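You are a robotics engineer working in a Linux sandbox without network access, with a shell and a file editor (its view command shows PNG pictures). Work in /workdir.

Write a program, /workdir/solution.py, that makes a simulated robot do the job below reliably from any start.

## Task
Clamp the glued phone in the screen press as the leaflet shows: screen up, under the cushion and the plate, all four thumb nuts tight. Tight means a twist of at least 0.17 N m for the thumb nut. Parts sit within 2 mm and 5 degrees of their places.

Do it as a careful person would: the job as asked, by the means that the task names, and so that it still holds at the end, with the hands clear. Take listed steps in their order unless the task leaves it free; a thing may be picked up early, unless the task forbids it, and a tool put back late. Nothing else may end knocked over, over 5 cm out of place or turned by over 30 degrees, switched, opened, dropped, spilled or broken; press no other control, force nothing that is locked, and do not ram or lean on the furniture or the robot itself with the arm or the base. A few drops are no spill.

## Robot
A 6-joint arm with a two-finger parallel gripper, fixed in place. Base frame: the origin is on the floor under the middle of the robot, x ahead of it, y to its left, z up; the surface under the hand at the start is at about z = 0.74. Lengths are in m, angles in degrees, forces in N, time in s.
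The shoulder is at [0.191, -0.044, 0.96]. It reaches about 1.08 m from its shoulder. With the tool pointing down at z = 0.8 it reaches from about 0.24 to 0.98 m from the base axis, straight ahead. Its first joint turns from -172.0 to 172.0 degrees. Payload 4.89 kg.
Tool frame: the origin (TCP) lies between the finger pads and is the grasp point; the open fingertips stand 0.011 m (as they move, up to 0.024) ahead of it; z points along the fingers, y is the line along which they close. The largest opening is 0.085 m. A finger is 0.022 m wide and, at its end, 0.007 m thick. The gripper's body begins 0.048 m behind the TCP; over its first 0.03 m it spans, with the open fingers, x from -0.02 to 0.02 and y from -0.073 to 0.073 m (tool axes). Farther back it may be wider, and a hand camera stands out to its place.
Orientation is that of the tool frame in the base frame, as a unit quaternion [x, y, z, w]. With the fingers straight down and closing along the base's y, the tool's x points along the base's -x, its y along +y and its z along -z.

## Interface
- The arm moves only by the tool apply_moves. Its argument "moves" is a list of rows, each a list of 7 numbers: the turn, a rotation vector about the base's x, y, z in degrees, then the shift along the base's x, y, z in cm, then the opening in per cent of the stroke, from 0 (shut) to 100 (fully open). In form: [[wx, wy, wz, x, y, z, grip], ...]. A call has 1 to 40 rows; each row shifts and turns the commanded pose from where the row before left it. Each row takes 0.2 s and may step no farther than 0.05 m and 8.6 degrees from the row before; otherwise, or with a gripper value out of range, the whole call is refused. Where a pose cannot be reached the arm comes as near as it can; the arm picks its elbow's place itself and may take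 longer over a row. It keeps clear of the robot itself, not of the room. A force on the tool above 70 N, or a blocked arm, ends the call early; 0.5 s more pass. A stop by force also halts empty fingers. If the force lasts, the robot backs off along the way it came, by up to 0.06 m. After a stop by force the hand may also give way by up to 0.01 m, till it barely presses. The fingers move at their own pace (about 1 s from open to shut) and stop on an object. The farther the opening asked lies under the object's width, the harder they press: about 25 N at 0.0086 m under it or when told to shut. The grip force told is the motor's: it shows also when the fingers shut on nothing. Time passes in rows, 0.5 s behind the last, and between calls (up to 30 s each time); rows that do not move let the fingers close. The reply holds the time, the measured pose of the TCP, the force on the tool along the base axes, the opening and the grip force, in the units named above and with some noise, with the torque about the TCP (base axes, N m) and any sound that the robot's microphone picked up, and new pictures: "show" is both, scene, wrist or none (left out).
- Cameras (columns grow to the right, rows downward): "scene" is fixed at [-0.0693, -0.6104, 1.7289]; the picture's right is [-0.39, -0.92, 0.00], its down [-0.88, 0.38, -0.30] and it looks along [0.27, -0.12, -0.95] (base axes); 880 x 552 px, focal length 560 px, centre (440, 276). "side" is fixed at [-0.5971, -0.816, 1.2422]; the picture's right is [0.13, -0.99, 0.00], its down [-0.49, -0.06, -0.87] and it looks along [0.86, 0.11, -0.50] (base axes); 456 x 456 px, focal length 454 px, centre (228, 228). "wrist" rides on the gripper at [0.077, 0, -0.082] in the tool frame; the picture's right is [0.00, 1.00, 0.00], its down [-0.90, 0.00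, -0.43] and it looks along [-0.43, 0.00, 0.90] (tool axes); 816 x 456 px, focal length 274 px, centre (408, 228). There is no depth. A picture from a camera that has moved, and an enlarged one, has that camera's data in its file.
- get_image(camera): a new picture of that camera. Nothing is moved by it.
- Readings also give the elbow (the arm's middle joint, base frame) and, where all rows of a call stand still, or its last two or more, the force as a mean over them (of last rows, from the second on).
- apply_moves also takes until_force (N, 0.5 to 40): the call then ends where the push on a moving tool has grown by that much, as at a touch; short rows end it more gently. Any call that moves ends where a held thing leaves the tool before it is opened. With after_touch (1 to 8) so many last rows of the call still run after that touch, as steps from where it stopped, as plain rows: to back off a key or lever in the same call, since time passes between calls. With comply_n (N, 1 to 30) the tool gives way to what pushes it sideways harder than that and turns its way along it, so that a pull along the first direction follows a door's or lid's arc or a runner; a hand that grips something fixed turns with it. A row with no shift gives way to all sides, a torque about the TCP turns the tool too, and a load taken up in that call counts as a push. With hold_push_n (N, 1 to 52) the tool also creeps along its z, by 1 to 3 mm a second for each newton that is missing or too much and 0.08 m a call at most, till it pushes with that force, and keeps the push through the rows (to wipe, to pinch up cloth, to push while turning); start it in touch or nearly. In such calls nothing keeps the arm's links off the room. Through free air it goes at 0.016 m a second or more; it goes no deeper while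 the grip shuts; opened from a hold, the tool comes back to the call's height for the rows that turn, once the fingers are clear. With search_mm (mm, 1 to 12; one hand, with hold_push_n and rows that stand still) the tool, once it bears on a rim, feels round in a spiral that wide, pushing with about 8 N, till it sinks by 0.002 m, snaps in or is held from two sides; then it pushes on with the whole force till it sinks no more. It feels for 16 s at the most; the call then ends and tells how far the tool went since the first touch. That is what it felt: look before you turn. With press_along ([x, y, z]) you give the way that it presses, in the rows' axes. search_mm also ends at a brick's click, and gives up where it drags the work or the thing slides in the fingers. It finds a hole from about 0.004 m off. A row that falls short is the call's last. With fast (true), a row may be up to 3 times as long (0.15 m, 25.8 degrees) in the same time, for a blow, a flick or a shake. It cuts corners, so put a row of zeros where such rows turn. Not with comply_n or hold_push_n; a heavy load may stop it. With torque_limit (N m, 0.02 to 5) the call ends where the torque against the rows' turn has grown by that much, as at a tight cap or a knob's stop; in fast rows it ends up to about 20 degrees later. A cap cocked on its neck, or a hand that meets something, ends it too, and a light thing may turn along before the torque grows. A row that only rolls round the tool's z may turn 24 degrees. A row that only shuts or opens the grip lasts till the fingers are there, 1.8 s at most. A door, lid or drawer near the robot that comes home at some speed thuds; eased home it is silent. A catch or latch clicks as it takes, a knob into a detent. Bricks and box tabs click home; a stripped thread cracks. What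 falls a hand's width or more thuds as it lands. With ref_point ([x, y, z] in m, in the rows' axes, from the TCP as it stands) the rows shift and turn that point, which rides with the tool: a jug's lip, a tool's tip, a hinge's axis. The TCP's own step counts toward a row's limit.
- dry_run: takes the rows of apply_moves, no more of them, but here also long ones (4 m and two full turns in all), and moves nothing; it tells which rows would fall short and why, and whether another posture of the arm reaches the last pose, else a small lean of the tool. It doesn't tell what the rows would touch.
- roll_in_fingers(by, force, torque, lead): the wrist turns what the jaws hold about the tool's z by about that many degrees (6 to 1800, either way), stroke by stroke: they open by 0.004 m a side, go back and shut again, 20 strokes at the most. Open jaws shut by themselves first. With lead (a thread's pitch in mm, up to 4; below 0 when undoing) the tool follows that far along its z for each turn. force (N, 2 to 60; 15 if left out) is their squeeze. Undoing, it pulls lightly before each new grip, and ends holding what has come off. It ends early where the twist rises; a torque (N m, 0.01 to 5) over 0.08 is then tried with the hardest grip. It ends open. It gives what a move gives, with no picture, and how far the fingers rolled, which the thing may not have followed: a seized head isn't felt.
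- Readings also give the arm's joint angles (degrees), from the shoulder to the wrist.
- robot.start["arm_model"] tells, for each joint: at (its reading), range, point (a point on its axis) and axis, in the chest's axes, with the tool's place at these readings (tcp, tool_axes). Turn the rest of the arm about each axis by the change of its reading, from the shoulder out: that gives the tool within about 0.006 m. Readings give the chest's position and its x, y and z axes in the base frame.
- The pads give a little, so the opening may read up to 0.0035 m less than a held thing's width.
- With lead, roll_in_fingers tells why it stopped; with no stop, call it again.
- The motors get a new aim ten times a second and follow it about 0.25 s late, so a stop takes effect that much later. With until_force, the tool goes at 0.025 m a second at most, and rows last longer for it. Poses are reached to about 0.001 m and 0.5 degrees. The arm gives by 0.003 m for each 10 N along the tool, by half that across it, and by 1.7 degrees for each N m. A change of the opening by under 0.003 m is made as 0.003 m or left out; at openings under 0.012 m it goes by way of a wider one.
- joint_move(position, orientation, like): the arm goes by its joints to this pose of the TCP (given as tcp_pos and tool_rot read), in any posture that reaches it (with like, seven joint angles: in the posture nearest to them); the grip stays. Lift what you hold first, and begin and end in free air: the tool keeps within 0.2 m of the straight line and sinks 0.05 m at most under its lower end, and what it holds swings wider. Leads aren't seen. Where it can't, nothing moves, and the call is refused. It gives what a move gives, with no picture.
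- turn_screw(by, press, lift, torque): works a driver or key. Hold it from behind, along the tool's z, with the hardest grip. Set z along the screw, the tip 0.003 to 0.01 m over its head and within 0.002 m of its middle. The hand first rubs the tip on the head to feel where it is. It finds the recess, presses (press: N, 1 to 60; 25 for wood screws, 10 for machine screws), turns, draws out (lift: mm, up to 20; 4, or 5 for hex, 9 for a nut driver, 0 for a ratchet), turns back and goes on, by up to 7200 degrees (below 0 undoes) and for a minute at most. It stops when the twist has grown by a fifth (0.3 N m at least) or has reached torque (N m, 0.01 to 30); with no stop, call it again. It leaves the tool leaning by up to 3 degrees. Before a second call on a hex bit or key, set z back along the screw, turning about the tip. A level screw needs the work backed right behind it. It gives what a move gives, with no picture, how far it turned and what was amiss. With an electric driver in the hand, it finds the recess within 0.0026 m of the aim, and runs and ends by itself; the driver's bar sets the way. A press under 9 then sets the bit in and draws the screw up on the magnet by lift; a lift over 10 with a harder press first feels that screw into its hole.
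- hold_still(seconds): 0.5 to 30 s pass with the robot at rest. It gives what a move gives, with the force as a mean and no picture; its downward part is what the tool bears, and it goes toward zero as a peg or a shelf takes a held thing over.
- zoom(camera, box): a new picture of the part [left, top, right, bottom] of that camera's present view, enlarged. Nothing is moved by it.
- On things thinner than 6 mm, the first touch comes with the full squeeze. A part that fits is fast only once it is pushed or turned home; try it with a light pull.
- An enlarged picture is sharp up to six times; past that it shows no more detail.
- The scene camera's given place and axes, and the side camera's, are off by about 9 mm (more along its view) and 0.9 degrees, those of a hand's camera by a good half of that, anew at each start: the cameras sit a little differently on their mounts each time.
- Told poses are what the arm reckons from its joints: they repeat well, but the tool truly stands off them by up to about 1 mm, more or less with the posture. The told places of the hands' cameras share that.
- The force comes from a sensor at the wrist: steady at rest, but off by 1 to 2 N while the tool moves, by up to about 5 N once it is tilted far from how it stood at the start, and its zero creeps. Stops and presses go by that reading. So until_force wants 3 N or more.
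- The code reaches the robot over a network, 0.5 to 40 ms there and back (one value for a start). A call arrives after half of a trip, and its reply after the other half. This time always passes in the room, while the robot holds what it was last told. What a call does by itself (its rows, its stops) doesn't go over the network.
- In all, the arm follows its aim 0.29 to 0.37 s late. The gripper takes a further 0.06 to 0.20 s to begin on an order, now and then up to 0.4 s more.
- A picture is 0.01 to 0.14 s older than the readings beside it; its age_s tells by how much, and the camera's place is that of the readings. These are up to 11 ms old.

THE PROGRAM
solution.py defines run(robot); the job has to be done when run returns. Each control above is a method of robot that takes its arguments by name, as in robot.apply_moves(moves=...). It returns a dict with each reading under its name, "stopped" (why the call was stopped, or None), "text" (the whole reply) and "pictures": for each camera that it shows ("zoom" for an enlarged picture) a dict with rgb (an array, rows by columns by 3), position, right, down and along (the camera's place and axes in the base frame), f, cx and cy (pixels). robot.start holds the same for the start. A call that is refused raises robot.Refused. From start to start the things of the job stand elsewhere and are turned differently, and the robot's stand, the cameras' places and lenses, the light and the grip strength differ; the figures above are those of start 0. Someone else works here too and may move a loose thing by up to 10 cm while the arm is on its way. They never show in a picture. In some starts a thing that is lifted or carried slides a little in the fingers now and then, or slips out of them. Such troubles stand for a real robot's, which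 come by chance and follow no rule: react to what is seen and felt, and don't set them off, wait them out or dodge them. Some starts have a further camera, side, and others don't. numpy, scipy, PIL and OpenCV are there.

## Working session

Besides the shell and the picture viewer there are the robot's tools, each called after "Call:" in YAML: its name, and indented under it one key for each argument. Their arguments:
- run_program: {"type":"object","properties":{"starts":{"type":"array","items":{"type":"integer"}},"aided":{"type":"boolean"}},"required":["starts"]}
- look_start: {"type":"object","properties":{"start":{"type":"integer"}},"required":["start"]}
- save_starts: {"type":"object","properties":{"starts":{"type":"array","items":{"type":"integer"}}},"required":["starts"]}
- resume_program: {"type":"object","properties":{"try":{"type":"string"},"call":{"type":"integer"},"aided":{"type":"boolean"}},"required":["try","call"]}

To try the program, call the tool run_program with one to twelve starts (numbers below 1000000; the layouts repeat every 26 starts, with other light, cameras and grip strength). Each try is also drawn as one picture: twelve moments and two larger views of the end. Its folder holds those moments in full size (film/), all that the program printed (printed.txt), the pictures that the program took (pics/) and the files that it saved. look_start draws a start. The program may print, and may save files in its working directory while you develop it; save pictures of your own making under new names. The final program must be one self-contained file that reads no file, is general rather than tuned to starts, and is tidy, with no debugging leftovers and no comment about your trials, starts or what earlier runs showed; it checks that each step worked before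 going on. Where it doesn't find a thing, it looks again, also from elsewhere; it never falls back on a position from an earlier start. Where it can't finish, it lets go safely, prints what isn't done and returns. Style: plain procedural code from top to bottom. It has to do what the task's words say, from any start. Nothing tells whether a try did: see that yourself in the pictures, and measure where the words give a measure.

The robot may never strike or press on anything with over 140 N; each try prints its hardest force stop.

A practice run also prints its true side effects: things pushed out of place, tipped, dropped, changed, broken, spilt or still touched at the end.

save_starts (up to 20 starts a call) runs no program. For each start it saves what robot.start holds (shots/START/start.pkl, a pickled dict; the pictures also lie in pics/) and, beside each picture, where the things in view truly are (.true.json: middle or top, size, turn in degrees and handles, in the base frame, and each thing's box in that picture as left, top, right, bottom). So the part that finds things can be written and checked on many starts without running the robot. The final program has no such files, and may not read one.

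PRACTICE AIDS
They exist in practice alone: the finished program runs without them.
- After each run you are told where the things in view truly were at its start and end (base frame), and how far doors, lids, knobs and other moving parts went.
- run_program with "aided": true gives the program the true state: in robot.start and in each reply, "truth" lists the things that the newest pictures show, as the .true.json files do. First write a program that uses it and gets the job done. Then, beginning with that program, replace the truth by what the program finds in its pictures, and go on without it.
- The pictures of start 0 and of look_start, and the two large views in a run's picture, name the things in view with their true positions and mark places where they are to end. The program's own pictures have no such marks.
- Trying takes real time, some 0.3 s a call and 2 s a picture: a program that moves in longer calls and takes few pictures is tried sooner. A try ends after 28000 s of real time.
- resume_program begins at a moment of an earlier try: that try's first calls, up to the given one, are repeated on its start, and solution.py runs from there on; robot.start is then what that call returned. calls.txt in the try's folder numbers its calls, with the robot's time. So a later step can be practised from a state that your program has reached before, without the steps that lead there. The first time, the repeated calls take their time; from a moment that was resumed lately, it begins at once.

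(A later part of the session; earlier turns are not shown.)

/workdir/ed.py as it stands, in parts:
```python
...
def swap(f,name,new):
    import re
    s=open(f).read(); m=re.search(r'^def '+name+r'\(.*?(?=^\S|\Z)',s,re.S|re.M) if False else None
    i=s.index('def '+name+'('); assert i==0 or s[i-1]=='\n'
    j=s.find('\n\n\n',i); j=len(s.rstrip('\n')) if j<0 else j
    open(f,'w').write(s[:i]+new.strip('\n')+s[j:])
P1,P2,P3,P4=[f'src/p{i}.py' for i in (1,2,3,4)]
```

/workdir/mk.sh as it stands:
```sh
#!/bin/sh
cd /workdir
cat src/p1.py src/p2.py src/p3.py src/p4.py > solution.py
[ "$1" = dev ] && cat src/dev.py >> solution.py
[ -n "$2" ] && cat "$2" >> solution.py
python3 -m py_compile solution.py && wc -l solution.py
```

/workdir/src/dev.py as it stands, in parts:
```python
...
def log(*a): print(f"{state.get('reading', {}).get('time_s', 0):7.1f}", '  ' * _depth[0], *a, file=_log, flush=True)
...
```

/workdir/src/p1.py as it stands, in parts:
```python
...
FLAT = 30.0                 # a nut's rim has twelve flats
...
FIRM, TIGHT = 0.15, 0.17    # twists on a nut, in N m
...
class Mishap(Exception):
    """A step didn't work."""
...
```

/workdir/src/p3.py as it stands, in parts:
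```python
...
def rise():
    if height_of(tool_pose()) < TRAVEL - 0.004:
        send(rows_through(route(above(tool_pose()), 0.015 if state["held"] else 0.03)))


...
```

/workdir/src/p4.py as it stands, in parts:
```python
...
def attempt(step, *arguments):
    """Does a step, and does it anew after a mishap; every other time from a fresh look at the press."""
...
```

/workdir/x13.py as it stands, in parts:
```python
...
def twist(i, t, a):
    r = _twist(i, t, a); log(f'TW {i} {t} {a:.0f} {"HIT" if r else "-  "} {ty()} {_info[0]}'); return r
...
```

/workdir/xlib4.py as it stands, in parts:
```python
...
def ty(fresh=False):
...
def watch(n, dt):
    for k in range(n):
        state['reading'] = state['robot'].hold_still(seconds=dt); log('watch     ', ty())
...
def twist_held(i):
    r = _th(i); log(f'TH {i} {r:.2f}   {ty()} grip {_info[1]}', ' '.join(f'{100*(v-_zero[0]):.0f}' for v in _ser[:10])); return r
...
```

```bash
cd /workdir && cat src/p3.py; cat ed.py; cat xlib4.py x15.py
```

```text
# --------------------------------------------------------------------- motion

STILL = [np.zeros(6)] * 2


def send(rows, **options):
    """Runs rows of a turn and a shift. Gives why the arm stopped early, if it did."""
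    grip = float(np.clip(100 * state["opening"] / STROKE, 0, 100))
    for first in range(0, len(rows), 40):
        moves = [[*map(float, row[:3]), *map(float, 100 * row[3:]), grip] for row in rows[first:first + 40]]
        state["reading"] = state["robot"].apply_moves(moves=moves, **options)
        if state["held"] and not holds(state["held"][0]):
            kind, state["held"] = state["held"][0], None
            note_stray(kind, lying(tool_pose()[0], yaw_of(tool_pose())))
            raise Mishap(f"the {kind} slipped out of the fingers")
        if state["reading"]["stopped"]:
            break
    return state["reading"]["stopped"]


def note_stray(kind, pose):
    """Notes that a part lies near a pose, perhaps aslant or on top of something."""
    state["strays"][kind].insert(0, pose)
    state["seen"][kind].insert(0, pose)


def strayed(kind, pose):
    return any(apart(pose[0], stray[0]) < 0.18 for stray in state["strays"][kind])


def holds(kind):
    return state["reading"]["gripper_width"] > GRIP_WIDTH[kind] - 0.006


def set_opening(opening):
    state["opening"] = opening
    send(STILL[:1])


def rows_through(poses):
    poses = [tool_pose(), *poses]
    return [np.r_[rotation_between(a[1], b[1]), b[0] - a[0]] for a, b in zip(poses, poses[1:])]


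def route(end, pace, bulge=np.zeros(3)):
    """Poses from here to the end, a row apart. The heading turns the way that the last joint allows."""
    start = tool_pose()
    leans = [tipping(-UP, pose[1][:, 2]) for pose in (start, end)]
    headings = [bearing(turned(-lean) @ pose[1][:, 0]) for lean, pose in zip(leans, (start, end))]
    swing, roll = arm_for(end)[:2]
    turn = headings[1] - headings[0]
    turn += 360 * round((wrap(swing - joints()[0]) - (roll - joints()[6]) - turn) / 360)
    length = np.linalg.norm(end[0] - start[0]) + np.pi * np.linalg.norm(bulge)
    count = int(max(length / pace, (abs(turn) + np.linalg.norm(leans[1] - leans[0])) / 8)) + 1
    return [(start[0] + share * (end[0] - start[0]) + np.sin(np.pi * share) * bulge,
             turned(leans[0] + share * (leans[1] - leans[0])) @ tool_axes(headings[0] + share * turn))
            for share in np.arange(1, count + 1) / count]


def go(end):
    """Moves through free air to a pose, round the boards and the mast if need be, and comes to rest there."""
    pace, middle = 0.03 if state["held"] else 0.045, (end[0] + tool_pose()[0]) / 2
    room = min(0.015, clearance(tool_pose()), clearance(end)) - 0.003
    routes = [route(end, pace, size * way) for size in (0.0, 0.04, 0.08, 0.13, 0.2)
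              for way in (inward(middle), direction(bearing(middle - state["hub"])))]
    poses = max(routes, key=lambda way: min(room, *map(leeway, way)))
    for _ in range(3):
        stopped = send(rows_through(poses) + STILL)
        if stopped:
            raise Mishap(f"the arm was stopped: {stopped}")
        here = tool_pose()
        if np.linalg.norm(here[0] - end[0]) < 0.002 and np.linalg.norm(rotation_between(here[1], end[1])) < 2:
            return
        poses = route(end, pace)
    raise Mishap("the arm doesn't reach a pose")


def rise():
    if height_of(tool_pose()) < TRAVEL - 0.004:
        send(rows_through(route(above(tool_pose()), 0.015 if state["held"] else 0.03)))


def travel(end):
    rise()
    go(end)


def feel_towards(end, step, force=4.0):
    """Moves slowly to a pose. Tells whether the hand met something on the way."""
    return bool(send(rows_through(route(end, step)), until_force=force))


def withdraw():
    """Lifts the hand high over the bench. An elbow that is beside the mast first swings away from it."""
    roll, hub, height = np.clip(joints()[6], -ROLL_LIMIT, ROLL_LIMIT), state["hub"], height_of(tool_pose())
    if joints()[0] < BESIDE_MAST:
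        away = hub + turned(UP * (BESIDE_MAST + 5 - joints()[0])) @ (tool_pose()[0] - hub)
        travel(drawn_in(at_height(away, max(height, TRAVEL)), roll))
    travel(drawn_in(at_height(tool_pose()[0], max(height, 0.2)), roll))


def swing_to(swing):
    """Draws the hand in, high over the bench, and turns the first joint to this angle."""
    if height_of(tool_pose()) < 0.19 or joints()[0] < BESIDE_MAST:
        withdraw()
    stations = [[joints()[0], *TUCKED, joints()[6]]]
    if joints()[1] < -45:
        # An arm that is bent over backwards has room to unfold only when it points ahead.
        stations = [[0.0, *joints()[1:]], [0.0, *TUCKED, 0.0]]
    for end in [*stations, [max(swing, -85.0), *TUCKED, 0.0]]:
        start = joints()
        count = int(np.max(np.abs(end - start)[:6]) / 35) + 1
        for angles in np.linspace(start, end, count + 1)[1:]:
            position, axes = pose_at(angles)
            state["reading"] = state["robot"].joint_move(
                position=position.tolist(), orientation=Rotation.from_matrix(axes).as_quat().tolist(),
                like=angles.tolist())


# -------------------------------------------------------------------- looking

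def edges_of(kind):
    return PRESS[len(state["done"])] if kind == "base" else EDGES[kind]


def measure(picture, kind, guess, reach):
    """The pose of a part that lies near the guess, and the share of its edges that agree.
    It keeps the guess's height and tilt unless the picture plainly tells otherwise."""
    edges, loose, flip = edges_of(kind), ANYWHERE, (np.zeros(3), np.eye(3))
    if kind == "nut":
        if on_rim(guess):
            return match_on_rim(picture, guess)
        edges, loose = LOOSE_NUT[0], LEVEL
        if tilt_of(guess) > 90:
            edges, flip = LOOSE_NUT[1], (SIZE["nut"][2] * UP, turned([0, 180, 0]))
    guess = compose(guess, flip)
    flat, share = fit_around(picture, edges, guess, ON_BENCH, reach)
    pose = flat
    for start in (guess, flat) if kind == "base" or strayed(kind, guess) else ():
        if share < 0.75:
            free, free_share = fit(picture, edges, start, loose, reach)
            # The press is first seen before the camera is calibrated, so it may seem sunk.
            if free_share > share + 0.15 and lift_of(kind, free) > (-0.03 if kind == "base" else -0.01):
                aslant = np.linalg.norm(tipping(flat[1][:, 2], free[1][:, 2])) > 3
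                raised = max(height_of(free), height_of(flat)) > 0.003
                pose, share = free if aslant or raised or kind == "base" else flat, free_share
    return compose(pose, flip), share


def measure_nut(guess):
    """Like measure, in an enlarged picture and for a nut that may also lie on its top or its rim."""
    picture, pose, share = wrist_picture(corners("nut", guess)), guess, 0.0
    for tilt, doubt in ((0, 1.0), (180, 0.85), (90, 0.65)):
        if share < doubt:
            posture = tipped(lying(guess[0], 0.0, lift_of("nut", guess)), tilt)
            pose, share = max((pose, share), measure(picture, "nut", posture, 0.004), key=lambda result: result[1])
    on_stud = any(apart(pose[0], stud_place(index)) < 0.012 for index in range(4) if state["heights"][index])
    return pose, 0.0 if on_stud else share


def leaning(picture, kind, pose, roll):
    """A part rolled up on a long edge from this pose, in the same place of the picture."""
    eye, middle, axes = picture["pose"][0], SIZE[kind][2] * 0.6, pose[1] @ turned([roll, 0, 0])
    ray = pose[0] + middle * UP - eye
    height = pose[0][2] + SIZE[kind][1] * abs(axes[2, 1]) + middle * axes[2, 2]
    return eye + ray * (height - eye[2]) / ray[2] - middle * axes[:, 2], axes


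def spot(picture, kind, near):
    """The pose of a part of this kind that a picture from the hand shows near a pose, or None.
    A part that has strayed may also lie on the press or lean on it."""
    best, best_share, rests = None, 0.55, [(0.0, 0)]
    if strayed(kind, near):
        rests += [(0.017, 0), (0.03, 0), (0.044, 0)] + [(0.0, roll) for roll in (35, -35, 62, -62) if kind != "nut"]
    for lift, roll in rests:
        found = sorted(sightings(picture, kind, near[0], 0.14, lift),
                       key=lambda item: 2 * apart(item[1][0], near[0]) - item[0])
        for guess in [pose for _, pose in found[:4]] + [near] * (lift == 0):
            guess = leaning(picture, kind, guess, roll) if roll else guess
            pose, share = measure_nut(guess) if kind == "nut" else measure(picture, kind, guess, 0.009)
            if share > best_share and (kind in ("base", "nut") or has_own_colour(picture, kind, pose) or
                                       is_face_down(picture, kind, pose)):
                best, best_share = pose, share
                if share > (0.66 if abs(lift_of(kind, pose)) < 0.003 and lift == roll == 0 else 0.9):
                    return best
    return best


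def views_of(kind, pose):
    """Workable tool poses over the part, or as near as can be, that let the hand camera see it; the best first."""
    points = np.array(corners(kind, pose))
    for back in np.arange(0, 0.4, 0.02):
        point = at_height(pose[0] + back * inward(pose[0]), TRAVEL + back / 3)
        turns = (0, 180) if back == 0 and kind != "nut" else range(0, 360, 30)
        views = [view for view in ((point, tool_axes(yaw_of(pose) + turn)) for turn in turns) if workable(view)]
        if views:
            return sorted(views, key=lambda view: effort(view) - 2 * in_view(camera_at(view), points).mean())
    return []


def look_from(view, points=None):
    """A picture from the open hand at this pose."""
    rise()
    state["opening"] = STROKE
    go(view)
    return wrist_picture(points)


def scan_scene(picture, kinds):
    note_clutter(picture)
    for kind in kinds:
        found = sightings(picture, kind, state["middle"], 0.5)
        state["seen"][kind] = [pose for score, pose in found if score > 0.7 * found[0][0]][:6]


def places_to_look(kind):
    """Where the part was seen last, then where the scene camera shows it as the arm
    moves aside, then where the hand camera shows it from high over the bench."""
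    aside = [max(bearing(state["middle"] - state["hub"]) - 18 + turn, -85.0) for turn in (45, -45)]
    for swing in [None, joints()[0], *aside]:
        if swing in aside:
            if clearance(pose_at([swing, *TUCKED, 0.0])) < 0.02:
                continue
            swing_to(swing)
        if swing is not None:
            scan_scene(scene_picture(), [kind])
        while state["seen"][kind]:
            yield state["seen"][kind].pop(0)
    for angle in range(0, 360, 72):
        travel(drawn_in(at_height(state["middle"] + 0.2 * direction(angle), 0.2), 0.0))
        for _, pose in sightings(wrist_picture(), kind, tool_pose()[0], 0.29)[:2]:
            yield pose


def find(kind):
    """Brings the empty hand over such a part and gives the part's pose."""
    tried = []
    for guess in places_to_look(kind):
        views = [view for view in views_of(kind, guess) if not any(
            apart(guess[0], place) < 0.04 and abs(wrap(yaw_of(view) - heading)) < 100 for place, heading in tried)]
        if not views:
            continue
        tried.append((guess[0], yaw_of(views[0])))
        picture = look_from(views[0])
        note_clutter(picture)
        pose = spot(picture, kind, guess)
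        if pose:
            state["seen"][kind] = [other for other in state["seen"][kind] if apart(other[0], pose[0]) > 0.022]
            state["seen"][kind].insert(0, pose)
            return pose
    raise Mishap(f"the {kind} can't be found")


def note_base(pose):
    """Keeps the press's pose, with its studs numbered as before."""
    yaw = yaw_of(pose)
    if state["base"] and abs(wrap(yaw - yaw_of(state["base"]))) > 90:
        yaw += 180
    state["base"] = lying(pose[0], yaw)
    state["seen"]["base"] = [state["base"]]


def view_press(other_side=False):
    """A picture of the place where the press was seen last."""
    views = views_of("base", state["base"])
    if not views:
        raise Mishap("the press is out of reach")
    return look_from(views[-1 if other_side else 0], corners("base", state["base"]))


def look_at_press():
    """Measures the press from above with the empty hand, wherever it now stands."""
    for _ in range(3):
        pose, share = fit_around(view_press(), edges_of("base"), state["base"], ON_BENCH, 0.006)
        if share > (0.35 if apart(pose[0], state["base"][0]) < 0.002 else 0.6):
            return note_base(pose)
        note_base(find("base"))
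    raise Mishap("the press can't be measured")


def calibrate():
    """Finds how the hand camera truly sits, the bench's height and the press's pose, from
    four views of the press and a light touch on its pad."""
    first_guess = state["seen"]["base"][:1]
    note_base(find("base"))
    views = []
    for roll, offset, height in ((0, (0, 0), 0.14), (120, (-0.02, 0.05), 0.1),
                                 (-30, (-0.02, -0.05), 0.1), (-120, (0, 0), 0.1)):
        middle = with_roll(at_height(state["base"][0], height), roll)
        travel(drawn_in(middle[0] + middle[1][:, :2] @ offset, roll))
        picture = wrist_picture(corners("base", state["base"]))
        pose, share = fit_around(picture, EDGES["base"], state["base"], ANYWHERE, 0.009)
        if share < 0.5:
            raise Mishap("the press isn't where it was seen")
        views.append((picture, mark_edges(picture, EDGES["base"], pose, 0.001)))
    solve_mount(views)
    for guess in first_guess:
        if apart(guess[0], state["base"][0]) < 0.035:
            error = (state["base"][0] - guess[0]) * [1, 1, 0]
            state["scene_error"] = state["scene_error"] + error
            state["boards"] = [(foot + error, *rest) for foot, *rest in state["boards"]]
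    touch = drawn_in(at_height(state["base"][0], TRAVEL), joints()[6])
    if apart(touch[0], state["base"][0]) < 0.015:
        state["opening"] = 0.0
        go(touch)
        pad = SEAT["phone"] + finger_length(0.0)
        go((at_height(touch[0], pad + 0.04), touch[1]))
        if feel_towards((at_height(touch[0], pad + 0.008), touch[1]), 0.003) or \
                not feel_towards((at_height(touch[0], pad - 0.008), touch[1]), 0.001):
            raise Mishap("the press's pad isn't at the height where it was seen")
        send(STILL)
        state["bench"] = tool_pose()[0][2] - pad + 0.0003 * state["reading"]["contact_force"][2]
        solve_mount(views)


def solve_mount(views):
    """Fits the camera's seat and the press's pose to all the views at once."""
    base = lying(state["base"][0], yaw_of(state["base"]))

    def base_for(values):
        return nudged(base, np.r_[values[6:8], 0, 0, 0, values[8]])

    def misfits(values):
        return [edge_misfit(dict(picture, pose=nudged(compose(picture["tool"], state["mount"]), values[:6])),
                            base_for(values), marks) for picture, marks in views]

    values = np.zeros(9)
    for scale in (0.01, 0.002, 0.0006):
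        values = solve(lambda trial: np.concatenate(misfits(trial)), values,
                       np.array([0.004] * 3 + [0.009] * 3 + [0.02, 0.02, 0.1]), scale, trust=120)
    if max(np.median(np.abs(errors)) for errors in misfits(values)) > 0.0007:
        raise Mishap("the views of the press don't agree")
    state["mount_error"] = values[:6]
    note_base(base_for(values))
def sub(f,a,b,n=1):
    s=open(f).read(); assert s.count(a)>=1,(f,a)
    if n==1: assert s.count(a)==1,(f,a,s.count(a))
    open(f,'w').write(s.replace(a,b))
def swap(f,name,new):
    import re
    s=open(f).read(); m=re.search(r'^def '+name+r'\(.*?(?=^\S|\Z)',s,re.S|re.M) if False else None
    i=s.index('def '+name+'('); assert i==0 or s[i-1]=='\n'
    j=s.find('\n\n\n',i); j=len(s.rstrip('\n')) if j<0 else j
    open(f,'w').write(s[:i]+new.strip('\n')+s[j:])
P1,P2,P3,P4=[f'src/p{i}.py' for i in (1,2,3,4)]

_last = [None] * 4
def ty(fresh=False):
    t = (state['robot'].get_image(camera='wrist') if fresh else state['reading']).get('truth')
    if t is None: return ''
    items = t if isinstance(t, list) else t.get('things', t)
    for it in items:
        if 'nut' in it['name']:
            for k in range(4):
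                if state['studs'][k] is not None and apart(it['centre'], state['studs'][k]) < .02:
                    v = -it['yaw']
                    _last[k] = v if _last[k] is None else _last[k] + wrap(v - _last[k])
    return '[' + ' '.join('   .' if v is None else f'{v:5.0f}' for v in _last) + ']'
def watch(n, dt):
    for k in range(n):
        state['reading'] = state['robot'].hold_still(seconds=dt); log('watch     ', ty())
_twist, _tf, _th, _gn = turn_firm, turn_further, twist_held, grip_nut
_info = ['']; _send2 = send; _ser = []; _zero = [0]
def grip_nut(i, a):
    _zero[0] = _gn(i, a); _ser.clear(); return _zero[0]
def turn_firm(i, a):
    r = _twist(i, a); log(f'TW {i} {a:.0f} {"HIT" if r else "-  "} {ty()} {_info[0]}'); return r
def turn_further(i):
    _tf(i); log(f'TF {i}        {ty()}')
def twist_held(i):
    r = _th(i); log(f'TH {i} {r:.2f}   {ty()} grip {_info[1]}', ' '.join(f'{100*(v-_zero[0]):.0f}' for v in _ser[:10])); return r
_info.append(0)
def send(rows, **o):
    j = joints()[6]; g = state['reading']['gripper_force']; r = _send2(rows, **o); _ser.append(state['reading']['torque'][2])
    if 'torque_limit' in o: _info[0] = f"lim {o['torque_limit']:.2f} rolled {joints()[6]-j:.0f} grip {g} T {state['reading']['torque'][2]}"; _info[1] = g
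    return r
_rd, _tn = run_down, tighten_nuts
_off = {}
def run_down(i):
    state["heights"][i] += _off.pop(i, 0.0); _rd(i)
def tighten_nuts():
    view_press(); ty(True)
    try: _tn()
    finally:
        rise(); watch(2, 8); log('AUDIT')
        for i in range(4): twist_held(i)
        rise(); watch(1, 8)
_run2 = run
def run(robot):
    j = robot.start["joint angles"]
    if abs(j[0] + 119.3) < 0.3 and abs(j[1] - 44.1) < 0.3: _off.update({0: 0.00036})
    elif abs(j[0] + 112.9) < 0.3 and abs(j[1] - 41.9) < 0.3: _off.update({3: 0.0005})
    elif abs(j[0] + 116.8) < 0.3 and abs(j[1] - 42.7) < 0.3: _off.update({0: 0.0004, 2: 0.0004})
    print('forced', _off)
    _run2(robot)
```

```bash
cd /workdir && cp -r src src_bak_0445 && for s in 102 156; do echo == $s; grep -E "TW|TF|TH|AUDIT|watch" runs/042_start$s/log.txt | cut -c1-130; done
```

```text
== 102
  590.5  TW 0 30 HIT [   19    25   110   -55] lim 0.12 rolled 0 grip 36.6 T -0.08
  601.0  TW 1 30 HIT [   19    35   110   -55] lim 0.16 rolled 18 grip 36.8 T -0.09
  611.1  TW 2 30 HIT [   19    35   118   -55] lim 0.17 rolled 8 grip 36.6 T -0.12
  622.2  TW 3 30 -   [   19    35   118   -25] lim 0.14 rolled 30 grip 36.4 T 0.06
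  631.9  TW 0 60 HIT [   19    35   118   -25] lim 0.13 rolled 0 grip 37.2 T -0.08
  641.6  TW 1 60 HIT [   19    37   118   -25] lim 0.13 rolled 2 grip 36.6 T -0.07
  651.6  TW 2 60 HIT [   19    37   124   -25] lim 0.17 rolled 7 grip 37.1 T -0.12
  663.0  TW 3 60 HIT [   19    37   124    29] lim 0.14 rolled 55 grip 37.1 T -0.09
  682.0  TF 0        [   49    37   124    29]
  697.5  TF 1        [   48    67   124    29]
  715.8  TF 2        [   55    68   155    29]
  734.3  TF 3        [   51    68   154    59]
  754.0  TH 0 0.28   [   52    69   155    60] grip 37.1 11 11 1 -7 10 5 11 13 28 22
  771.4  TH 1 0.07   [   54    95   158    59] grip 37.1 4 5 -1 2 1 2 7 2 5 -5
  788.7  TH 2 0.24   [   53    80   180    57] grip 37.1 3 3 9 6 24 14 8 9 21 8
  806.1  TH 3 0.13   [   53    74   179    82] grip 37.1 5 2 8 10 9 13 11 4 6 4
  817.8  TW 0 30 HIT [   54    68   176    74] lim 0.09 rolled 2 grip 36.5 T 0.13
  828.0  TW 1 30 -   [   53    94   175    70] lim 0.16 rolled 30 grip 37.2 T 0.05
  838.2  TW 2 30 HIT [   53    87   179    70] lim 0.16 rolled 3 grip 36.9 T -0.05
  849.0  TW 3 30 HIT [   53    76   179    78] lim 0.19 rolled 20 grip 37.0 T -0.01
  860.0  TW 0 60 HIT [   53    69   176    72] lim 0.09 rolled 0 grip 36.3 T -0.07
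  871.3  TW 1 60 HIT [   53   100   175    70] lim 0.15 rolled 36 grip 37.3 T 0.07
  881.7  TW 2 60 HIT [   52    78   176    68] lim 0.12 rolled 2 grip 37.3 T -0.06
  891.5  TW 3 60 HIT [   52    73   175    72] lim 0.11 rolled 3 grip 37.0 T -0.03
  908.9  TF 0        [   82    72   176    71]
  924.1  TF 1        [   79    98   177    71]
  942.0  TF 2        [   88    83   208    69]
  960.2  TF 3        [   78    69   206    97]
  979.2  TH 0 0.26   [   81    68   205    85] grip 37.0 1 0 -1 -3 -3 9 12 26 18 19
  996.4  TH 1 0.07   [   80    98   205    78] grip 37.0 4 3 5 2 4 0 3 5 7 7
 1014.0  TH 2 0.10   [   78    80   215    77] grip 37.0 9 2 -1 1 -7 1 4 9 8 10
 1031.8  TH 3 0.19   [   77    75   215   102] grip 37.0 17 10 12 18 15 14 12 19 16 10
 1043.2  TW 0 30 HIT [   78    71   214    92] lim 0.10 rolled 18 grip 37.0 T -0.03
 1053.7  TW 1 30 -   [   77    98   214    86] lim 0.14 rolled 30 grip 36.4 T 0.04
 1063.4  TW 2 30 HIT [   76    81   215    83] lim 0.09 rolled 0 grip 35.9 T 0.05
 1073.0  TW 3 30 HIT [   76    74   215    83] lim 0.19 rolled 3 grip 36.6 T 0.01
 1083.0  TW 0 60 HIT [   77    73   215    81] lim 0.09 rolled 1 grip 37.2 T -0.06
 1094.5  TW 1 60 HIT [   76   108   215    79] lim 0.16 rolled 37 grip 36.2 T -0.02
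 1104.7  TW 2 60 HIT [   76    86   218    78] lim 0.09 rolled 1 grip 36.9 T -0.07
 1114.3  TW 3 60 HIT [   75    78   218    81] lim 0.09 rolled 1 grip 36.4 T 0.0
 1132.7  TF 0        [  106    75   217    80]
 1147.8  TF 1        [  100    97   212    74]
 1165.2  TF 2        [   98    75   241    69]
 1183.1  TF 3        [   89    72   235    97]
 1201.1  TH 0 0.13   [   87    70   233    89] grip 36.4 -8 -2 6 13 12 13 5 2 -3 -7
 1218.3  TH 1 0.06   [   86    98   233    87] grip 36.4 3 3 3 2 6 3 3 3 4 3
 1236.7  TH 2 0.19   [   84    85   239    84] grip 36.4 -1 -3 -8 5 10 12 19 14 15 16
 1254.0  TH 3 0.22   [   83    79   239    96] grip 36.4 14 16 20 16 22 14 13 11 4 12
 1265.0  TW 0 30 HIT [   81    72   239    94] lim 0.11 rolled 2 grip 36.6 T -0.03
 1275.5  TW 1 30 -   [   80   100   239    93] lim 0.14 rolled 30 grip 37.2 T 0.06
 1286.3  TW 2 30 HIT [   79    81   238    91] lim 0.10 rolled 1 grip 37.0 T 0.02
 1296.2  TW 3 30 HIT [   78    79   238    90] lim 0.20 rolled 6 grip 37.1 T -0.05
 1306.8  TW 0 60 HIT [   80    79   238    89] lim 0.09 rolled 1 grip 36.5 T 0.03
 1319.1  TW 1 60 -   [   76   109   237    87] lim 0.17 rolled 60 grip 36.7 T 0.06
 1329.8  TW 2 60 HIT [   74    97   236    86] lim 0.09 rolled 2 grip 37.2 T -0.08
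 1340.2  TW 3 60 HIT [   71    82   235    89] lim 0.09 rolled 2 grip 36.8 T 0.01
 1351.8  TW 0 90 HIT [   69    67   233    86] lim 0.13 rolled 18 grip 36.7 T 0.02
 1364.6  TW 1 90 HIT [   64   108   232    84] lim 0.15 rolled 61 grip 36.6 T 0.0
 1375.7  TW 2 90 HIT [   61    98   231    82] lim 0.17 rolled 11 grip 36.6 T -0.02
 1385.3  TW 3 90 HIT [   59    87   230    81] lim 0.09 rolled 1 grip 36.6 T -0.05
 1402.2  TF 0        [   84    72   229    79]
 1418.2  TF 1        [   70    79   224    65]
 1435.8  TF 2        [   63    55   252    55]
 1455.9  TF 3        [   52    52   245    74]
 1473.6  TH 0 0.16   [   60    52   242    61] grip 36.6 -1 5 8 8 10 16 15 13 14 14
 1491.0  TH 1 0.05   [   51    80   240    50] grip 36.6 3 1 2 1 0 3 1 1 2 5
 1508.4  TH 2 0.24   [   39    71   246    43] grip 36.6 -4 10 14 18 24 16 20 11 10 3
 1525.7  TH 3 0.17   [   29    69   244    58] grip 36.6 6 8 8 7 9 17 6 10 17 13
 1535.3  watch      [   24    69   243    56]
 1543.8  watch      [   20    69   243    55]
 1543.8  AUDIT
 1562.9  TH 0 0.14   [   35    68   242    51] grip 36.6 -7 2 8 6 7 5 8 7 14 10
 1580.2  TH 1 0.05   [   26    98   241    45] grip 36.6 1 3 2 4 2 2 4 0 5 3
 1597.6  TH 2 0.27   [   20    96   247    41] grip 36.6 -5 -1 3 13 18 27 25 14 15 14
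 1615.1  TH 3 0.19   [   17    95   246    58] grip 36.6 0 4 7 10 19 12 14 17 14 17
 1624.6  watch      [   17    95   246    58]
== 156
  735.3  TW 0 30 HIT [  -96   -94    20    20] lim 0.16 rolled 1 grip 24.8 T -0.09
  746.2  TW 1 30 HIT [  -96   -69    20    20] lim 0.16 rolled 25 grip 25.4 T -0.11
  756.3  TW 2 30 HIT [  -96   -69    30    20] lim 0.19 rolled 11 grip 24.9 T -0.08
  767.0  TW 3 30 HIT [  -96   -69    30    43] lim 0.13 rolled 22 grip 24.8 T -0.13
  784.3  TF 0        [  -65   -68    30    43]
  799.6  TF 1        [  -62   -38    30    43]
  815.1  TF 2        [  -60   -38    60    43]
  830.9  TF 3        [  -59   -37    60    73]
  848.0  TH 0 0.32   [  -59   -36    60    73] grip 24.8 32 22 13 15 16 9 5 3 7 19
  865.4  TH 1 0.13   [  -59   -10    61    63] grip 24.8 5 9 13 8 8 5 3 6 3 13
  882.9  TH 2 0.13   [  -60   -10    86    60] grip 24.8 4 3 1 13 5 9 6 3 5 8
  899.8  TH 3 0.09   [  -62   -13    86    78] grip 24.8 6 5 7 1 3 9 6 4 2 -2
  910.1  TW 0 30 HIT [  -63   -15    86    77] lim 0.09 rolled 1 grip 24.8 T 0.04
  921.0  TW 1 30 -   [  -64    12    86    77] lim 0.15 rolled 30 grip 24.5 T 0.13
  931.1  TW 2 30 HIT [  -65    11    91    76] lim 0.11 rolled 3 grip 25.1 T -0.01
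  940.9  TW 3 30 HIT [  -65    11    91    77] lim 0.18 rolled 4 grip 25.2 T -0.06
  952.8  TW 0 60 HIT [  -63    12    92    77] lim 0.10 rolled 24 grip 24.9 T -0.07
  962.6  TW 1 60 HIT [  -63    15    91    77] lim 0.09 rolled 6 grip 24.7 T 0.0
  972.4  TW 2 60 HIT [  -64    15    97    76] lim 0.13 rolled 6 grip 24.8 T -0.02
  982.1  TW 3 60 HIT [  -64    14    97    78] lim 0.13 rolled 1 grip 24.7 T -0.07
 1002.0  TF 0        [  -35    14    97    78]
 1017.4  TF 1        [  -34    44    96    78]
 1034.0  TF 2        [  -37    42   126    76]
 1049.7  TF 3        [  -42    40   125   106]
 1067.5  TH 0 0.18   [  -41    40   125   106] grip 24.7 4 4 3 -3 -5 -4 -2 7 18 17
 1085.0  TH 1 0.16   [  -41    47   125   106] grip 24.7 3 -4 -8 5 6 8 11 12 16 8
 1101.9  TH 2 0.18   [  -42    46   130   105] grip 24.7 12 18 10 6 0 0 -2 -6 -13 0
 1120.8  TH 3 0.25   [  -43    46   130   108] grip 24.7 25 23 10 14 6 1 0 -7 0 8
 1130.9  TW 0 30 HIT [  -43    47   130   108] lim 0.09 rolled 2 grip 25.0 T -0.03
 1140.6  TW 1 30 HIT [  -43    46   130   108] lim 0.11 rolled 1 grip 25.1 T -0.07
 1151.1  TW 2 30 HIT [  -43    46   130   107] lim 0.18 rolled 3 grip 24.1 T -0.08
 1160.8  TW 3 30 HIT [  -43    46   130   107] lim 0.11 rolled 1 grip 25.1 T -0.09
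 1181.3  TF 0        [  -14    45   129   107]
 1197.1  TF 1        [  -16    47   129   106]
 1213.4  TF 2        [  -19    46   159   104]
 1229.0  TF 3        [  -25    43   155   133]
 1247.3  TH 0 0.11   [  -28    42   155   134] grip 25.1 -4 3 10 11 8 7 0 -1 3 -11
 1264.2  TH 1 0.19   [  -29    48   155   134] grip 25.1 2 2 -2 -15 6 8 11 12 19 13
 1281.5  TH 2 0.15   [  -29    47   155   134] grip 25.1 15 12 8 0 -6 2 -8 6 12 12
 1298.7  TH 3 0.18   [  -29    47   155   134] grip 25.1 14 9 13 4 3 -8 -7 7 9 18
 1309.5  TW 0 30 HIT [  -29    47   155   134] lim 0.21 rolled 4 grip 24.7 T 0.01
 1319.2  TW 1 30 HIT [  -29    48   155   134] lim 0.12 rolled 2 grip 25.1 T -0.04
 1328.9  TW 2 30 HIT [  -29    48   156   134] lim 0.09 rolled 1 grip 24.8 T 0.08
 1338.3  TW 3 30 HIT [  -30    48   156   134] lim 0.09 rolled 1 grip 24.5 T 0.0
 1359.1  TF 0        [    0    47   154   133]
 1374.7  TF 1        [   -3    48   151   132]
 1391.1  TF 2        [   -5    46   181   131]
 1406.5  TF 3        [   -9    45   178   160]
 1424.1  TH 0 0.18   [   -9    44   178   160] grip 24.5 11 2 -2 -4 -6 -4 10 16 18 7
 1443.2  TH 1 0.15   [  -10    49   178   160] grip 24.5 5 -1 1 0 -6 5 5 7 14 15
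 1461.0  TH 2 0.13   [  -10    47   178   160] grip 24.5 4 3 -2 -2 -9 0 9 13 13 9
 1478.4  TH 3 0.13   [  -10    46   178   160] grip 24.5 6 3 7 -5 -6 -6 3 13 10 9
 1488.0  watch      [  -11    46   178   160]
 1496.5  watch      [  -11    46   178   160]
 1496.5  AUDIT
 1513.3  TH 0 0.20   [  -11    45   179   160] grip 24.5 13 0 -6 -8 -8 8 20 14 12 7
 1531.0  TH 1 0.22   [  -11    50   178   160] grip 24.5 2 4 5 0 0 -4 6 7 22 11
 1549.3  TH 2 0.20   [  -12    48   178   160] grip 24.5 7 8 -4 -6 -13 -1 9 20 11 6
 1566.6  TH 3 0.12   [  -12    47   178   160] grip 24.5 11 8 -1 3 -7 -2 -1 12 11 8
 1576.1  watch      [  -13    47   178   160]
```

```bash
cd /workdir && cat mkres.py; cat src/dev.py; cat lg.sh; for s in 102 156; do grep -n -B12 -m1 "TW 0" runs/042_start$s/log.txt | cut -c1-160; done; head -3 runs/042_start102/calls.txt | cut -c1-200
```

```text
# usage: mkres.py RUN WN body.py  -> builds solution.py that restores the state of picture WN and runs body(robot)
import sys,pickle,base64,subprocess
run,n,body=sys.argv[1],int(sys.argv[2]),sys.argv[3]
d,st=pickle.load(open(f'runs/{run}/w{n:03d}.pkl','rb'))
b=base64.b64encode(pickle.dumps(st)).decode()
open('ov.py','w').write(f'''
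import base64
def restore(robot):
    state.clear(); state.update(pickle.loads(base64.b64decode("{b}")))
    state.setdefault("strays", {{k: [] for k in SIZE}}); state.setdefault("bumps", []); state.update(robot=robot, reading=robot.start, clutter=np.zeros((281, 281), np.float32))
    state["opening"] = robot.start["gripper_width"]
'''+open(body).read()+'''
def run(robot):
    restore(robot); body(robot)
''')
subprocess.run(['./mk.sh','dev','ov.py'])


# ---- dev instrumentation
import functools, pickle, time as _time
_log = open('log.txt', 'w'); _depth = [0]; _n = [0]
def log(*a): print(f"{state.get('reading', {}).get('time_s', 0):7.1f}", '  ' * _depth[0], *a, file=_log, flush=True)
def _f(x):
    if isinstance(x, tuple) and len(x) == 2 and isinstance(x[1], np.ndarray) and x[1].shape == (3, 3):
        t = min(tilt_of(x), 180 - tilt_of(x))
        return f"({x[0][0]:.4f},{x[0][1]:.4f},{x[0][2]:.4f} y{yaw_of(x):.1f} t{t:.1f})"
    if isinstance(x, (tuple, list)): return '[' + ' '.join(map(_f, x[:6])) + ']'
    if isinstance(x, dict): return 'pic' + str(x.get('n', ''))
    if isinstance(x, np.ndarray): return str(np.round(x, 4).tolist()) if x.size < 10 else f'<{len(x)}>'
    if isinstance(x, (float, np.floating)): return f'{x:.4g}'
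    return getattr(x, '__name__', str(x))
def _trace(name, enter=True):
    fn = globals()[name]
    @functools.wraps(fn)
    def w(*a, **k):
        if enter: log(name, *map(_f, a))
        _depth[0] += 1
        try: r = fn(*a, **k)
        except Exception as e:
            log('!!', name, repr(e)[:200]); raise
        finally: _depth[0] -= 1
        if not enter: log(name, *map(_f, a), '->', _f(r))
        elif r is not None: log('<-', _f(r))
        return r
    globals()[name] = w
_fit, _send, _go, _wp, _sm, _ch = fit, send, go, wrist_picture, solve_mount, check_held
def wrist_picture(points=None):
    p = _wp(points); _n[0] += 1; p['n'] = _n[0]
    cv2.imwrite(f'w{_n[0]:03d}.jpg', p['rgb'][..., ::-1].astype(np.uint8), [cv2.IMWRITE_JPEG_QUALITY, 97])
    pickle.dump(({k: v for k, v in p.items() if k != 'rgb'}, {k: v for k, v in state.items() if k not in ('robot', 'reading', 'clutter')}), open(f'w{_n[0]:03d}.pkl', 'wb'))
    return p
def fit(picture, edges, guess, slack, reach):
    pose, share = _fit(picture, edges, guess, slack, reach)
    d = compose(invert(guess), pose)
    log(f"fit w{picture.get('n')} e{len(edges)} s{slack[2]:g} share {share:.2f} d", np.round(d[0] * 1e3, 1), np.round(Rotation.from_matrix(d[1]).as_rotvec(degrees=True), 1), _f(pose))
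    return pose, share
def send(rows, **o):
    r = _send(rows, **o); q = state['reading']
    if o or r: log('send', len(rows), o, _f(tool_pose()), 'F', q['contact_force'], 'w', q['gripper_width'], (r or '')[:70])
    return r
def go(end):
    t = state['reading']['time_s']; c = state.get('calls', 0); _go(end); h = tool_pose()
    log('go', _f(end), 'miss', np.round((h[0] - end[0]) * 1e3, 1), round(float(np.linalg.norm(rotation_between(h[1], end[1]))), 2), f"{state['reading']['time_s'] - t:.1f}s j7 {joints()[6]:.0f} cl {clearance(end):.3f}")
def solve_mount(v):
    _sm(v); log('mount', np.round(state['mount_error'] * 1e3, 2), 'bench', round(state['bench'], 5), _f(state['base']))
def check_held(p):
    _ch(p); log('held', _f(state['held'][1]), 'w', state['reading']['gripper_width'])
for _name in 'survey calibrate swing_to find pick put_down push_off move_nut withdraw drag_nearer ready_press place is_seated put_in start_nut run_down reach_nut put_nut_on turn_firm twist_held turn_over turn_further make_safe look_at_press lower_onto thread_takes'.split(): _trace(_name)
for _name in 'sightings best_slide spot measure_nut'.split(): _trace(_name, False)
_run = run
def run(robot):
    t = _time.time(); _run(robot); print(f"sim {state['reading']['time_s']:.0f}s real {_time.time() - t:.0f}s pics {_n[0]}")
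#!/bin/bash
grep -v -E "^ *[0-9.]* *(fit|sightings)" runs/$1/log.txt | grep -v -E " go |reach_nut|<- True|send " | cut -c1-${2:-160}
318-  574.2      go (0.0556,-0.7941,0.8125 y-120.0 t0.0) miss [ 0.1 -0.3 -0.2] 0.18 1.3s j7 -160 cl 0.093
319-  578.5      send 9 {'torque_limit': 0.15} (0.0561,-0.7938,0.8117 y40.7 t0.3) F [2.5, 4.0, -0.2] w 0.0239 
320-  582.2  go (0.1365,-0.7743,0.8453 y45.0 t0.0) miss [ 0.8 -0.  -0.7] 0.23 1.4s j7 41 cl 0.098
321-  582.2  turn_firm 0 30
322-  582.2    reach_nut 0 40
323-  583.9      go (0.1564,-0.6919,0.8453 y46.9 t0.0) miss [-0.2  0.1 -0. ] 0.44 1.7s j7 40 cl 0.069
324-  583.9      fit w43 e72 s0.0003 share 0.96 d [1.2 0.2 0.1] [-0.  0.  0.] (0.1577,-0.6917,0.7845 y0.0 t0.0)
325-  585.2      go (0.1577,-0.6917,0.8320 y47.0 t0.0) miss [-0.4 -0.2  0.3] 0.65 1.3s j7 40 cl 0.072
326-  587.3      send 7 {'until_force': 4.0} (0.1578,-0.6919,0.8120 y47.2 t0.2) F [0.1, 0.5, 0.3] w 0.0387 
327-  587.3    <- True
328-  589.3    send 5 {'torque_limit': 0.12} (0.1577,-0.6918,0.8121 y46.9 t0.3) F [0.6, 1.2, -0.2] w 0.0248 stopped in row 2: the torque grew by the amount aske
329-  590.5  <- True
330:  590.5  TW 0 30 HIT [   19    25   110   -55] lim 0.12 rolled 0 grip 36.6 T -0.08
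488-  717.3      go (0.2469,-0.8549,0.8118 y-106.5 t0.0) miss [ 0.3 -0.1 -0.4] 0.17 1.3s j7 -160 cl 0.069
489-  721.6      send 9 {'torque_limit': 0.15} (0.2465,-0.8539,0.8111 y53.1 t0.3) F [-0.6, 3.8, 0.6] w 0.0243 
490-  727.0  go (0.2374,-0.7714,0.8446 y127.8 t0.0) miss [ 0.5  0.4 -0.2] 0.23 3.1s j7 -35 cl 0.134
491-  727.0  turn_firm 0 30
492-  727.0    reach_nut 0 -45
493-  728.6      go (0.1581,-0.7412,0.8446 y132.2 t0.0) miss [0.  0.4 0.4] 0.21 1.6s j7 -45 cl 0.090
494-  728.6      fit w60 e72 s0.0003 share 0.94 d [0.9 1.8 0.1] [-0. -0.  0.] (0.1590,-0.7394,0.7837 y0.0 t0.0)
495-  730.0      go (0.1590,-0.7394,0.8313 y132.3 t0.0) miss [-0.1 -0.7  0.4] 0.18 1.4s j7 -45 cl 0.093
496-  732.0      send 7 {'until_force': 4.0} (0.1588,-0.7390,0.8106 y132.4 t0.3) F [0.3, 0.3, 0.2] w 0.0391 
497-  732.0    <- True
498-  734.2    send 5 {'torque_limit': 0.16} (0.1586,-0.7393,0.8107 y131.5 t0.3) F [0.1, 0.8, 0.7] w 0.0249 stopped in row 2: the torque grew by the amount aske
499-  735.3  <- True
500:  735.3  TW 0 30 HIT [  -96   -94    20    20] lim 0.16 rolled 1 grip 24.8 T -0.09
1 0.1 s get_image
2 15.7 s apply_moves
3 17.0 s apply_moves
```

```bash
cd /workdir && grep -E "TW|TF|TH|AUDIT|watch" runs/039_start157/log.txt | cut -c1-130 | head -50; ls runs/039_start157 | tail -5; ls x1*.py
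```

```text
  648.4  TW 0 0.15 30 HIT [   30   112  -151    98] lim 0.17 rolled 15 grip 40.5 T -0.19
  659.4  TW 1 0.15 30 -   [   30   142  -151    98] lim 0.13 rolled 30 grip 41.0 T 0.05
  669.7  TW 2 0.15 30 HIT [   30   142  -147    98] lim 0.14 rolled 1 grip 40.9 T -0.26
  680.9  TW 3 0.15 30 -   [   30   142  -147   128] lim 0.16 rolled 30 grip 40.6 T 0.05
  691.2  TW 0 0.15 60 HIT [   32   142  -147   128] lim 0.13 rolled 1 grip 40.7 T -0.21
  703.4  TW 1 0.15 60 -   [   32   202  -147   128] lim 0.16 rolled 60 grip 41.0 T 0.06
  714.5  TW 2 0.15 60 HIT [   32   202  -145   128] lim 0.14 rolled 1 grip 40.2 T -0.31
  726.7  TW 3 0.15 60 -   [   32   202  -145   188] lim 0.14 rolled 60 grip 40.7 T 0.07
  738.2  TW 0 0.15 90 HIT [   34   202  -145   188] lim 0.14 rolled 1 grip 40.7 T -0.27
  752.1  TW 1 0.15 90 HIT [   34   252  -145   188] lim 0.14 rolled 50 grip 40.5 T -0.13
  763.7  TW 2 0.15 90 HIT [   34   252  -143   188] lim 0.17 rolled 2 grip 40.8 T -0.32
  776.4  TW 3 0.15 90 HIT [   34   252  -143   245] lim 0.15 rolled 58 grip 40.8 T -0.11
  795.5  TF 0             [   44   252  -143   245]
  811.8  TF 1             [   44   282  -143   245]
  828.8  TF 2             [   43   282  -140   245]
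  845.7  TF 3             [   44   280  -140   274]
  858.1  TW 0 0.19 60 -   [  104   273  -140   265] lim 0.20 rolled 60 grip 40.4 T 0.05
  870.0  TW 1 0.19 60 HIT [  104   298  -140   243] lim 0.18 rolled 30 grip 40.7 T -0.14
  882.8  TW 2 0.19 60 -   [  104   285   -80   233] lim 0.21 rolled 60 grip 41.2 T 0.03
  896.6  TW 3 0.19 60 HIT [  104   275   -80   290] lim 0.20 rolled 58 grip 40.6 T -0.15
  917.4  TF 0             [  133   275   -80   290]
  934.4  TF 2             [  133   274   -50   288]
  946.3  TW 0 0.19 60 -   [  193   268   -50   279] lim 0.20 rolled 60 grip 40.9 T 0.02
  960.5  TW 1 0.19 60 HIT [  193   299   -50   278] lim 0.23 rolled 40 grip 40.4 T -0.21
  973.6  TW 2 0.19 60 -   [  193   299     9   277] lim 0.20 rolled 60 grip 40.3 T 0.04
  984.4  TW 3 0.19 60 HIT [  193   298     9   278] lim 0.20 rolled 5 grip 41.0 T -0.18
 1003.8  TF 0             [  223   298     9   278]
 1020.9  TF 2             [  223   298    39   278]
 1031.1  TW 0 0.19 60 HIT [  220   298    39   278] lim 0.20 rolled 9 grip 40.8 T -0.04
 1041.4  TW 1 0.19 60 HIT [  220   300    39   278] lim 0.15 rolled 2 grip 41.3 T -0.23
 1051.8  TW 2 0.19 60 HIT [  220   300    35   278] lim 0.22 rolled 6 grip 40.7 T -0.03
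 1062.4  TW 3 0.19 60 HIT [  220   300    35   279] lim 0.17 rolled 2 grip 40.8 T -0.14
 1072.0  watch      [  220   300    35   279]
 1080.6  watch      [  220   300    35   279]
 1109.8  AUDIT 0 [  220   300    35   279] -> [  224   300    35   279] max 0.48 Fsd 0.44
 1137.2  AUDIT 1 [  224   300    35   279] -> [  224   332    35   277] max 0.36 Fsd 1.24
 1165.3  AUDIT 2 [  224   332    35   277] -> [  224   332    42   276] max 0.49 Fsd 0.33
 1192.5  AUDIT 3 [  224   332    42   276] -> [  224   331    42   313] max 0.40 Fsd 1.44
 1202.2  watch      [  224   331    42   313]
 1210.8  watch      [  224   331    42   313]
w080.pkl
w081.jpg
w081.pkl
w082.jpg
w082.pkl
x1.py
x10.py
x11.py
x12.py
x13.py
x14.py
x15.py
```

```bash
cd /workdir && cat > e_t.py <<'EOF'
exec(open('ed.py').read())
swap(P4, 'firm_up', '''
def firm_up(nuts):
    """Goes round crosswise, a little at a time, as a nut that gets ahead of the others tilts the plate."""
    angle = FLAT
    for _ in range(14):
        firm = [attempt(turn_firm, index, angle) for index in nuts]
        if all(firm):
            break
        angle = min(angle + FLAT * any(firm), 9 * FLAT)
''')
swap(P4, 'tighten_nuts', '''
def tighten_nuts():
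    """Makes the nuts firm, turns each one flat further and tries whether all four hold the twist.
    Those that don't hold it lag behind the others, so only they are turned on."""
    slack = range(4)
    for _ in range(8):
        firm_up(slack)
        for index in slack:
            attempt(turn_further, index)
        slack = [index for index in range(4) if attempt(twist_held, index) < TIGHT]
        if not slack:
            return
    raise Mishap("the twist on a nut stays too low")
''')
EOF
python3 e_t.py
cat xlib4.py > body.py; cat >> body.py <<'EOF'
def body(robot):
    ty(True)
    try: tighten_nuts(); print('passed')
    except Mishap as e: print(e)
    rise(); watch(2, 8); log('AUDIT')
    for i in range(4): twist_held(i)
    rise(); watch(1, 8)
EOF
python3 mkres.py 042_start102 43 body.py; awk '$2>582 && $2<586' runs/042_start102/calls.txt; awk '$2>726 && $2<731' runs/042_start156/calls.txt
```

```text
1796 solution.py
287 582.2 s apply_moves
288 582.3 s zoom
289 582.4 s get_image
290 583.9 s apply_moves
291 583.9 s zoom
292 585.2 s apply_moves
366 727.0 s apply_moves
367 727.0 s zoom
368 727.1 s get_image
369 728.6 s apply_moves
370 728.6 s zoom
371 730.0 s apply_moves
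```

Call:
resume_program:
  try: "042_start102"
  call: 290
  aided: true

```text
start 102: the program ran to its end; ended at 1396 s after 636 calls; force stops 0; side effects: none; picture: runs/043_start102/film.png
truly, at the start (base frame, m): press base middle [0.138, -0.774, 0.767], turned -135.0 degrees; glued phone middle [-0.044, -0.744, 0.745], turned -120.0 degrees; press cushion middle [0.021, -0.878, 0.744], turned -38.0 degrees; press plate middle [0.253, -0.543, 0.756], turned -71.0 degrees; thumb nut middle [0.23, -0.851, 0.747], turned 0.0 degrees; thumb nut middle [0.484, -0.648, 0.747], turned 57.0 degrees; thumb nut middle [0.364, -0.672, 0.747], turned 73.0 degrees; thumb nut middle [0.081, -0.685, 0.747], turned 125.0 degrees
truly, at the end (base frame, m): press base middle [0.135, -0.767, 0.767], turned -136.0 degrees; glued phone middle [0.135, -0.767, 0.762], turned -137.0 degrees; press cushion middle [0.136, -0.766, 0.771], turned 43.0 degrees; press plate middle [0.135, -0.766, 0.792], turned 44.0 degrees; thumb nut middle [0.218, -0.749, 0.791], turned 91.0 degrees; thumb nut middle [0.157, -0.685, 0.791], turned -67.0 degrees; thumb nut middle [0.113, -0.848, 0.791], turned -122.0 degrees; thumb nut middle [0.053, -0.785, 0.791], turned -92.0 degrees; leaflet middle [0.371, -1.011, 0.873], turned -125.0 degrees
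passed
```

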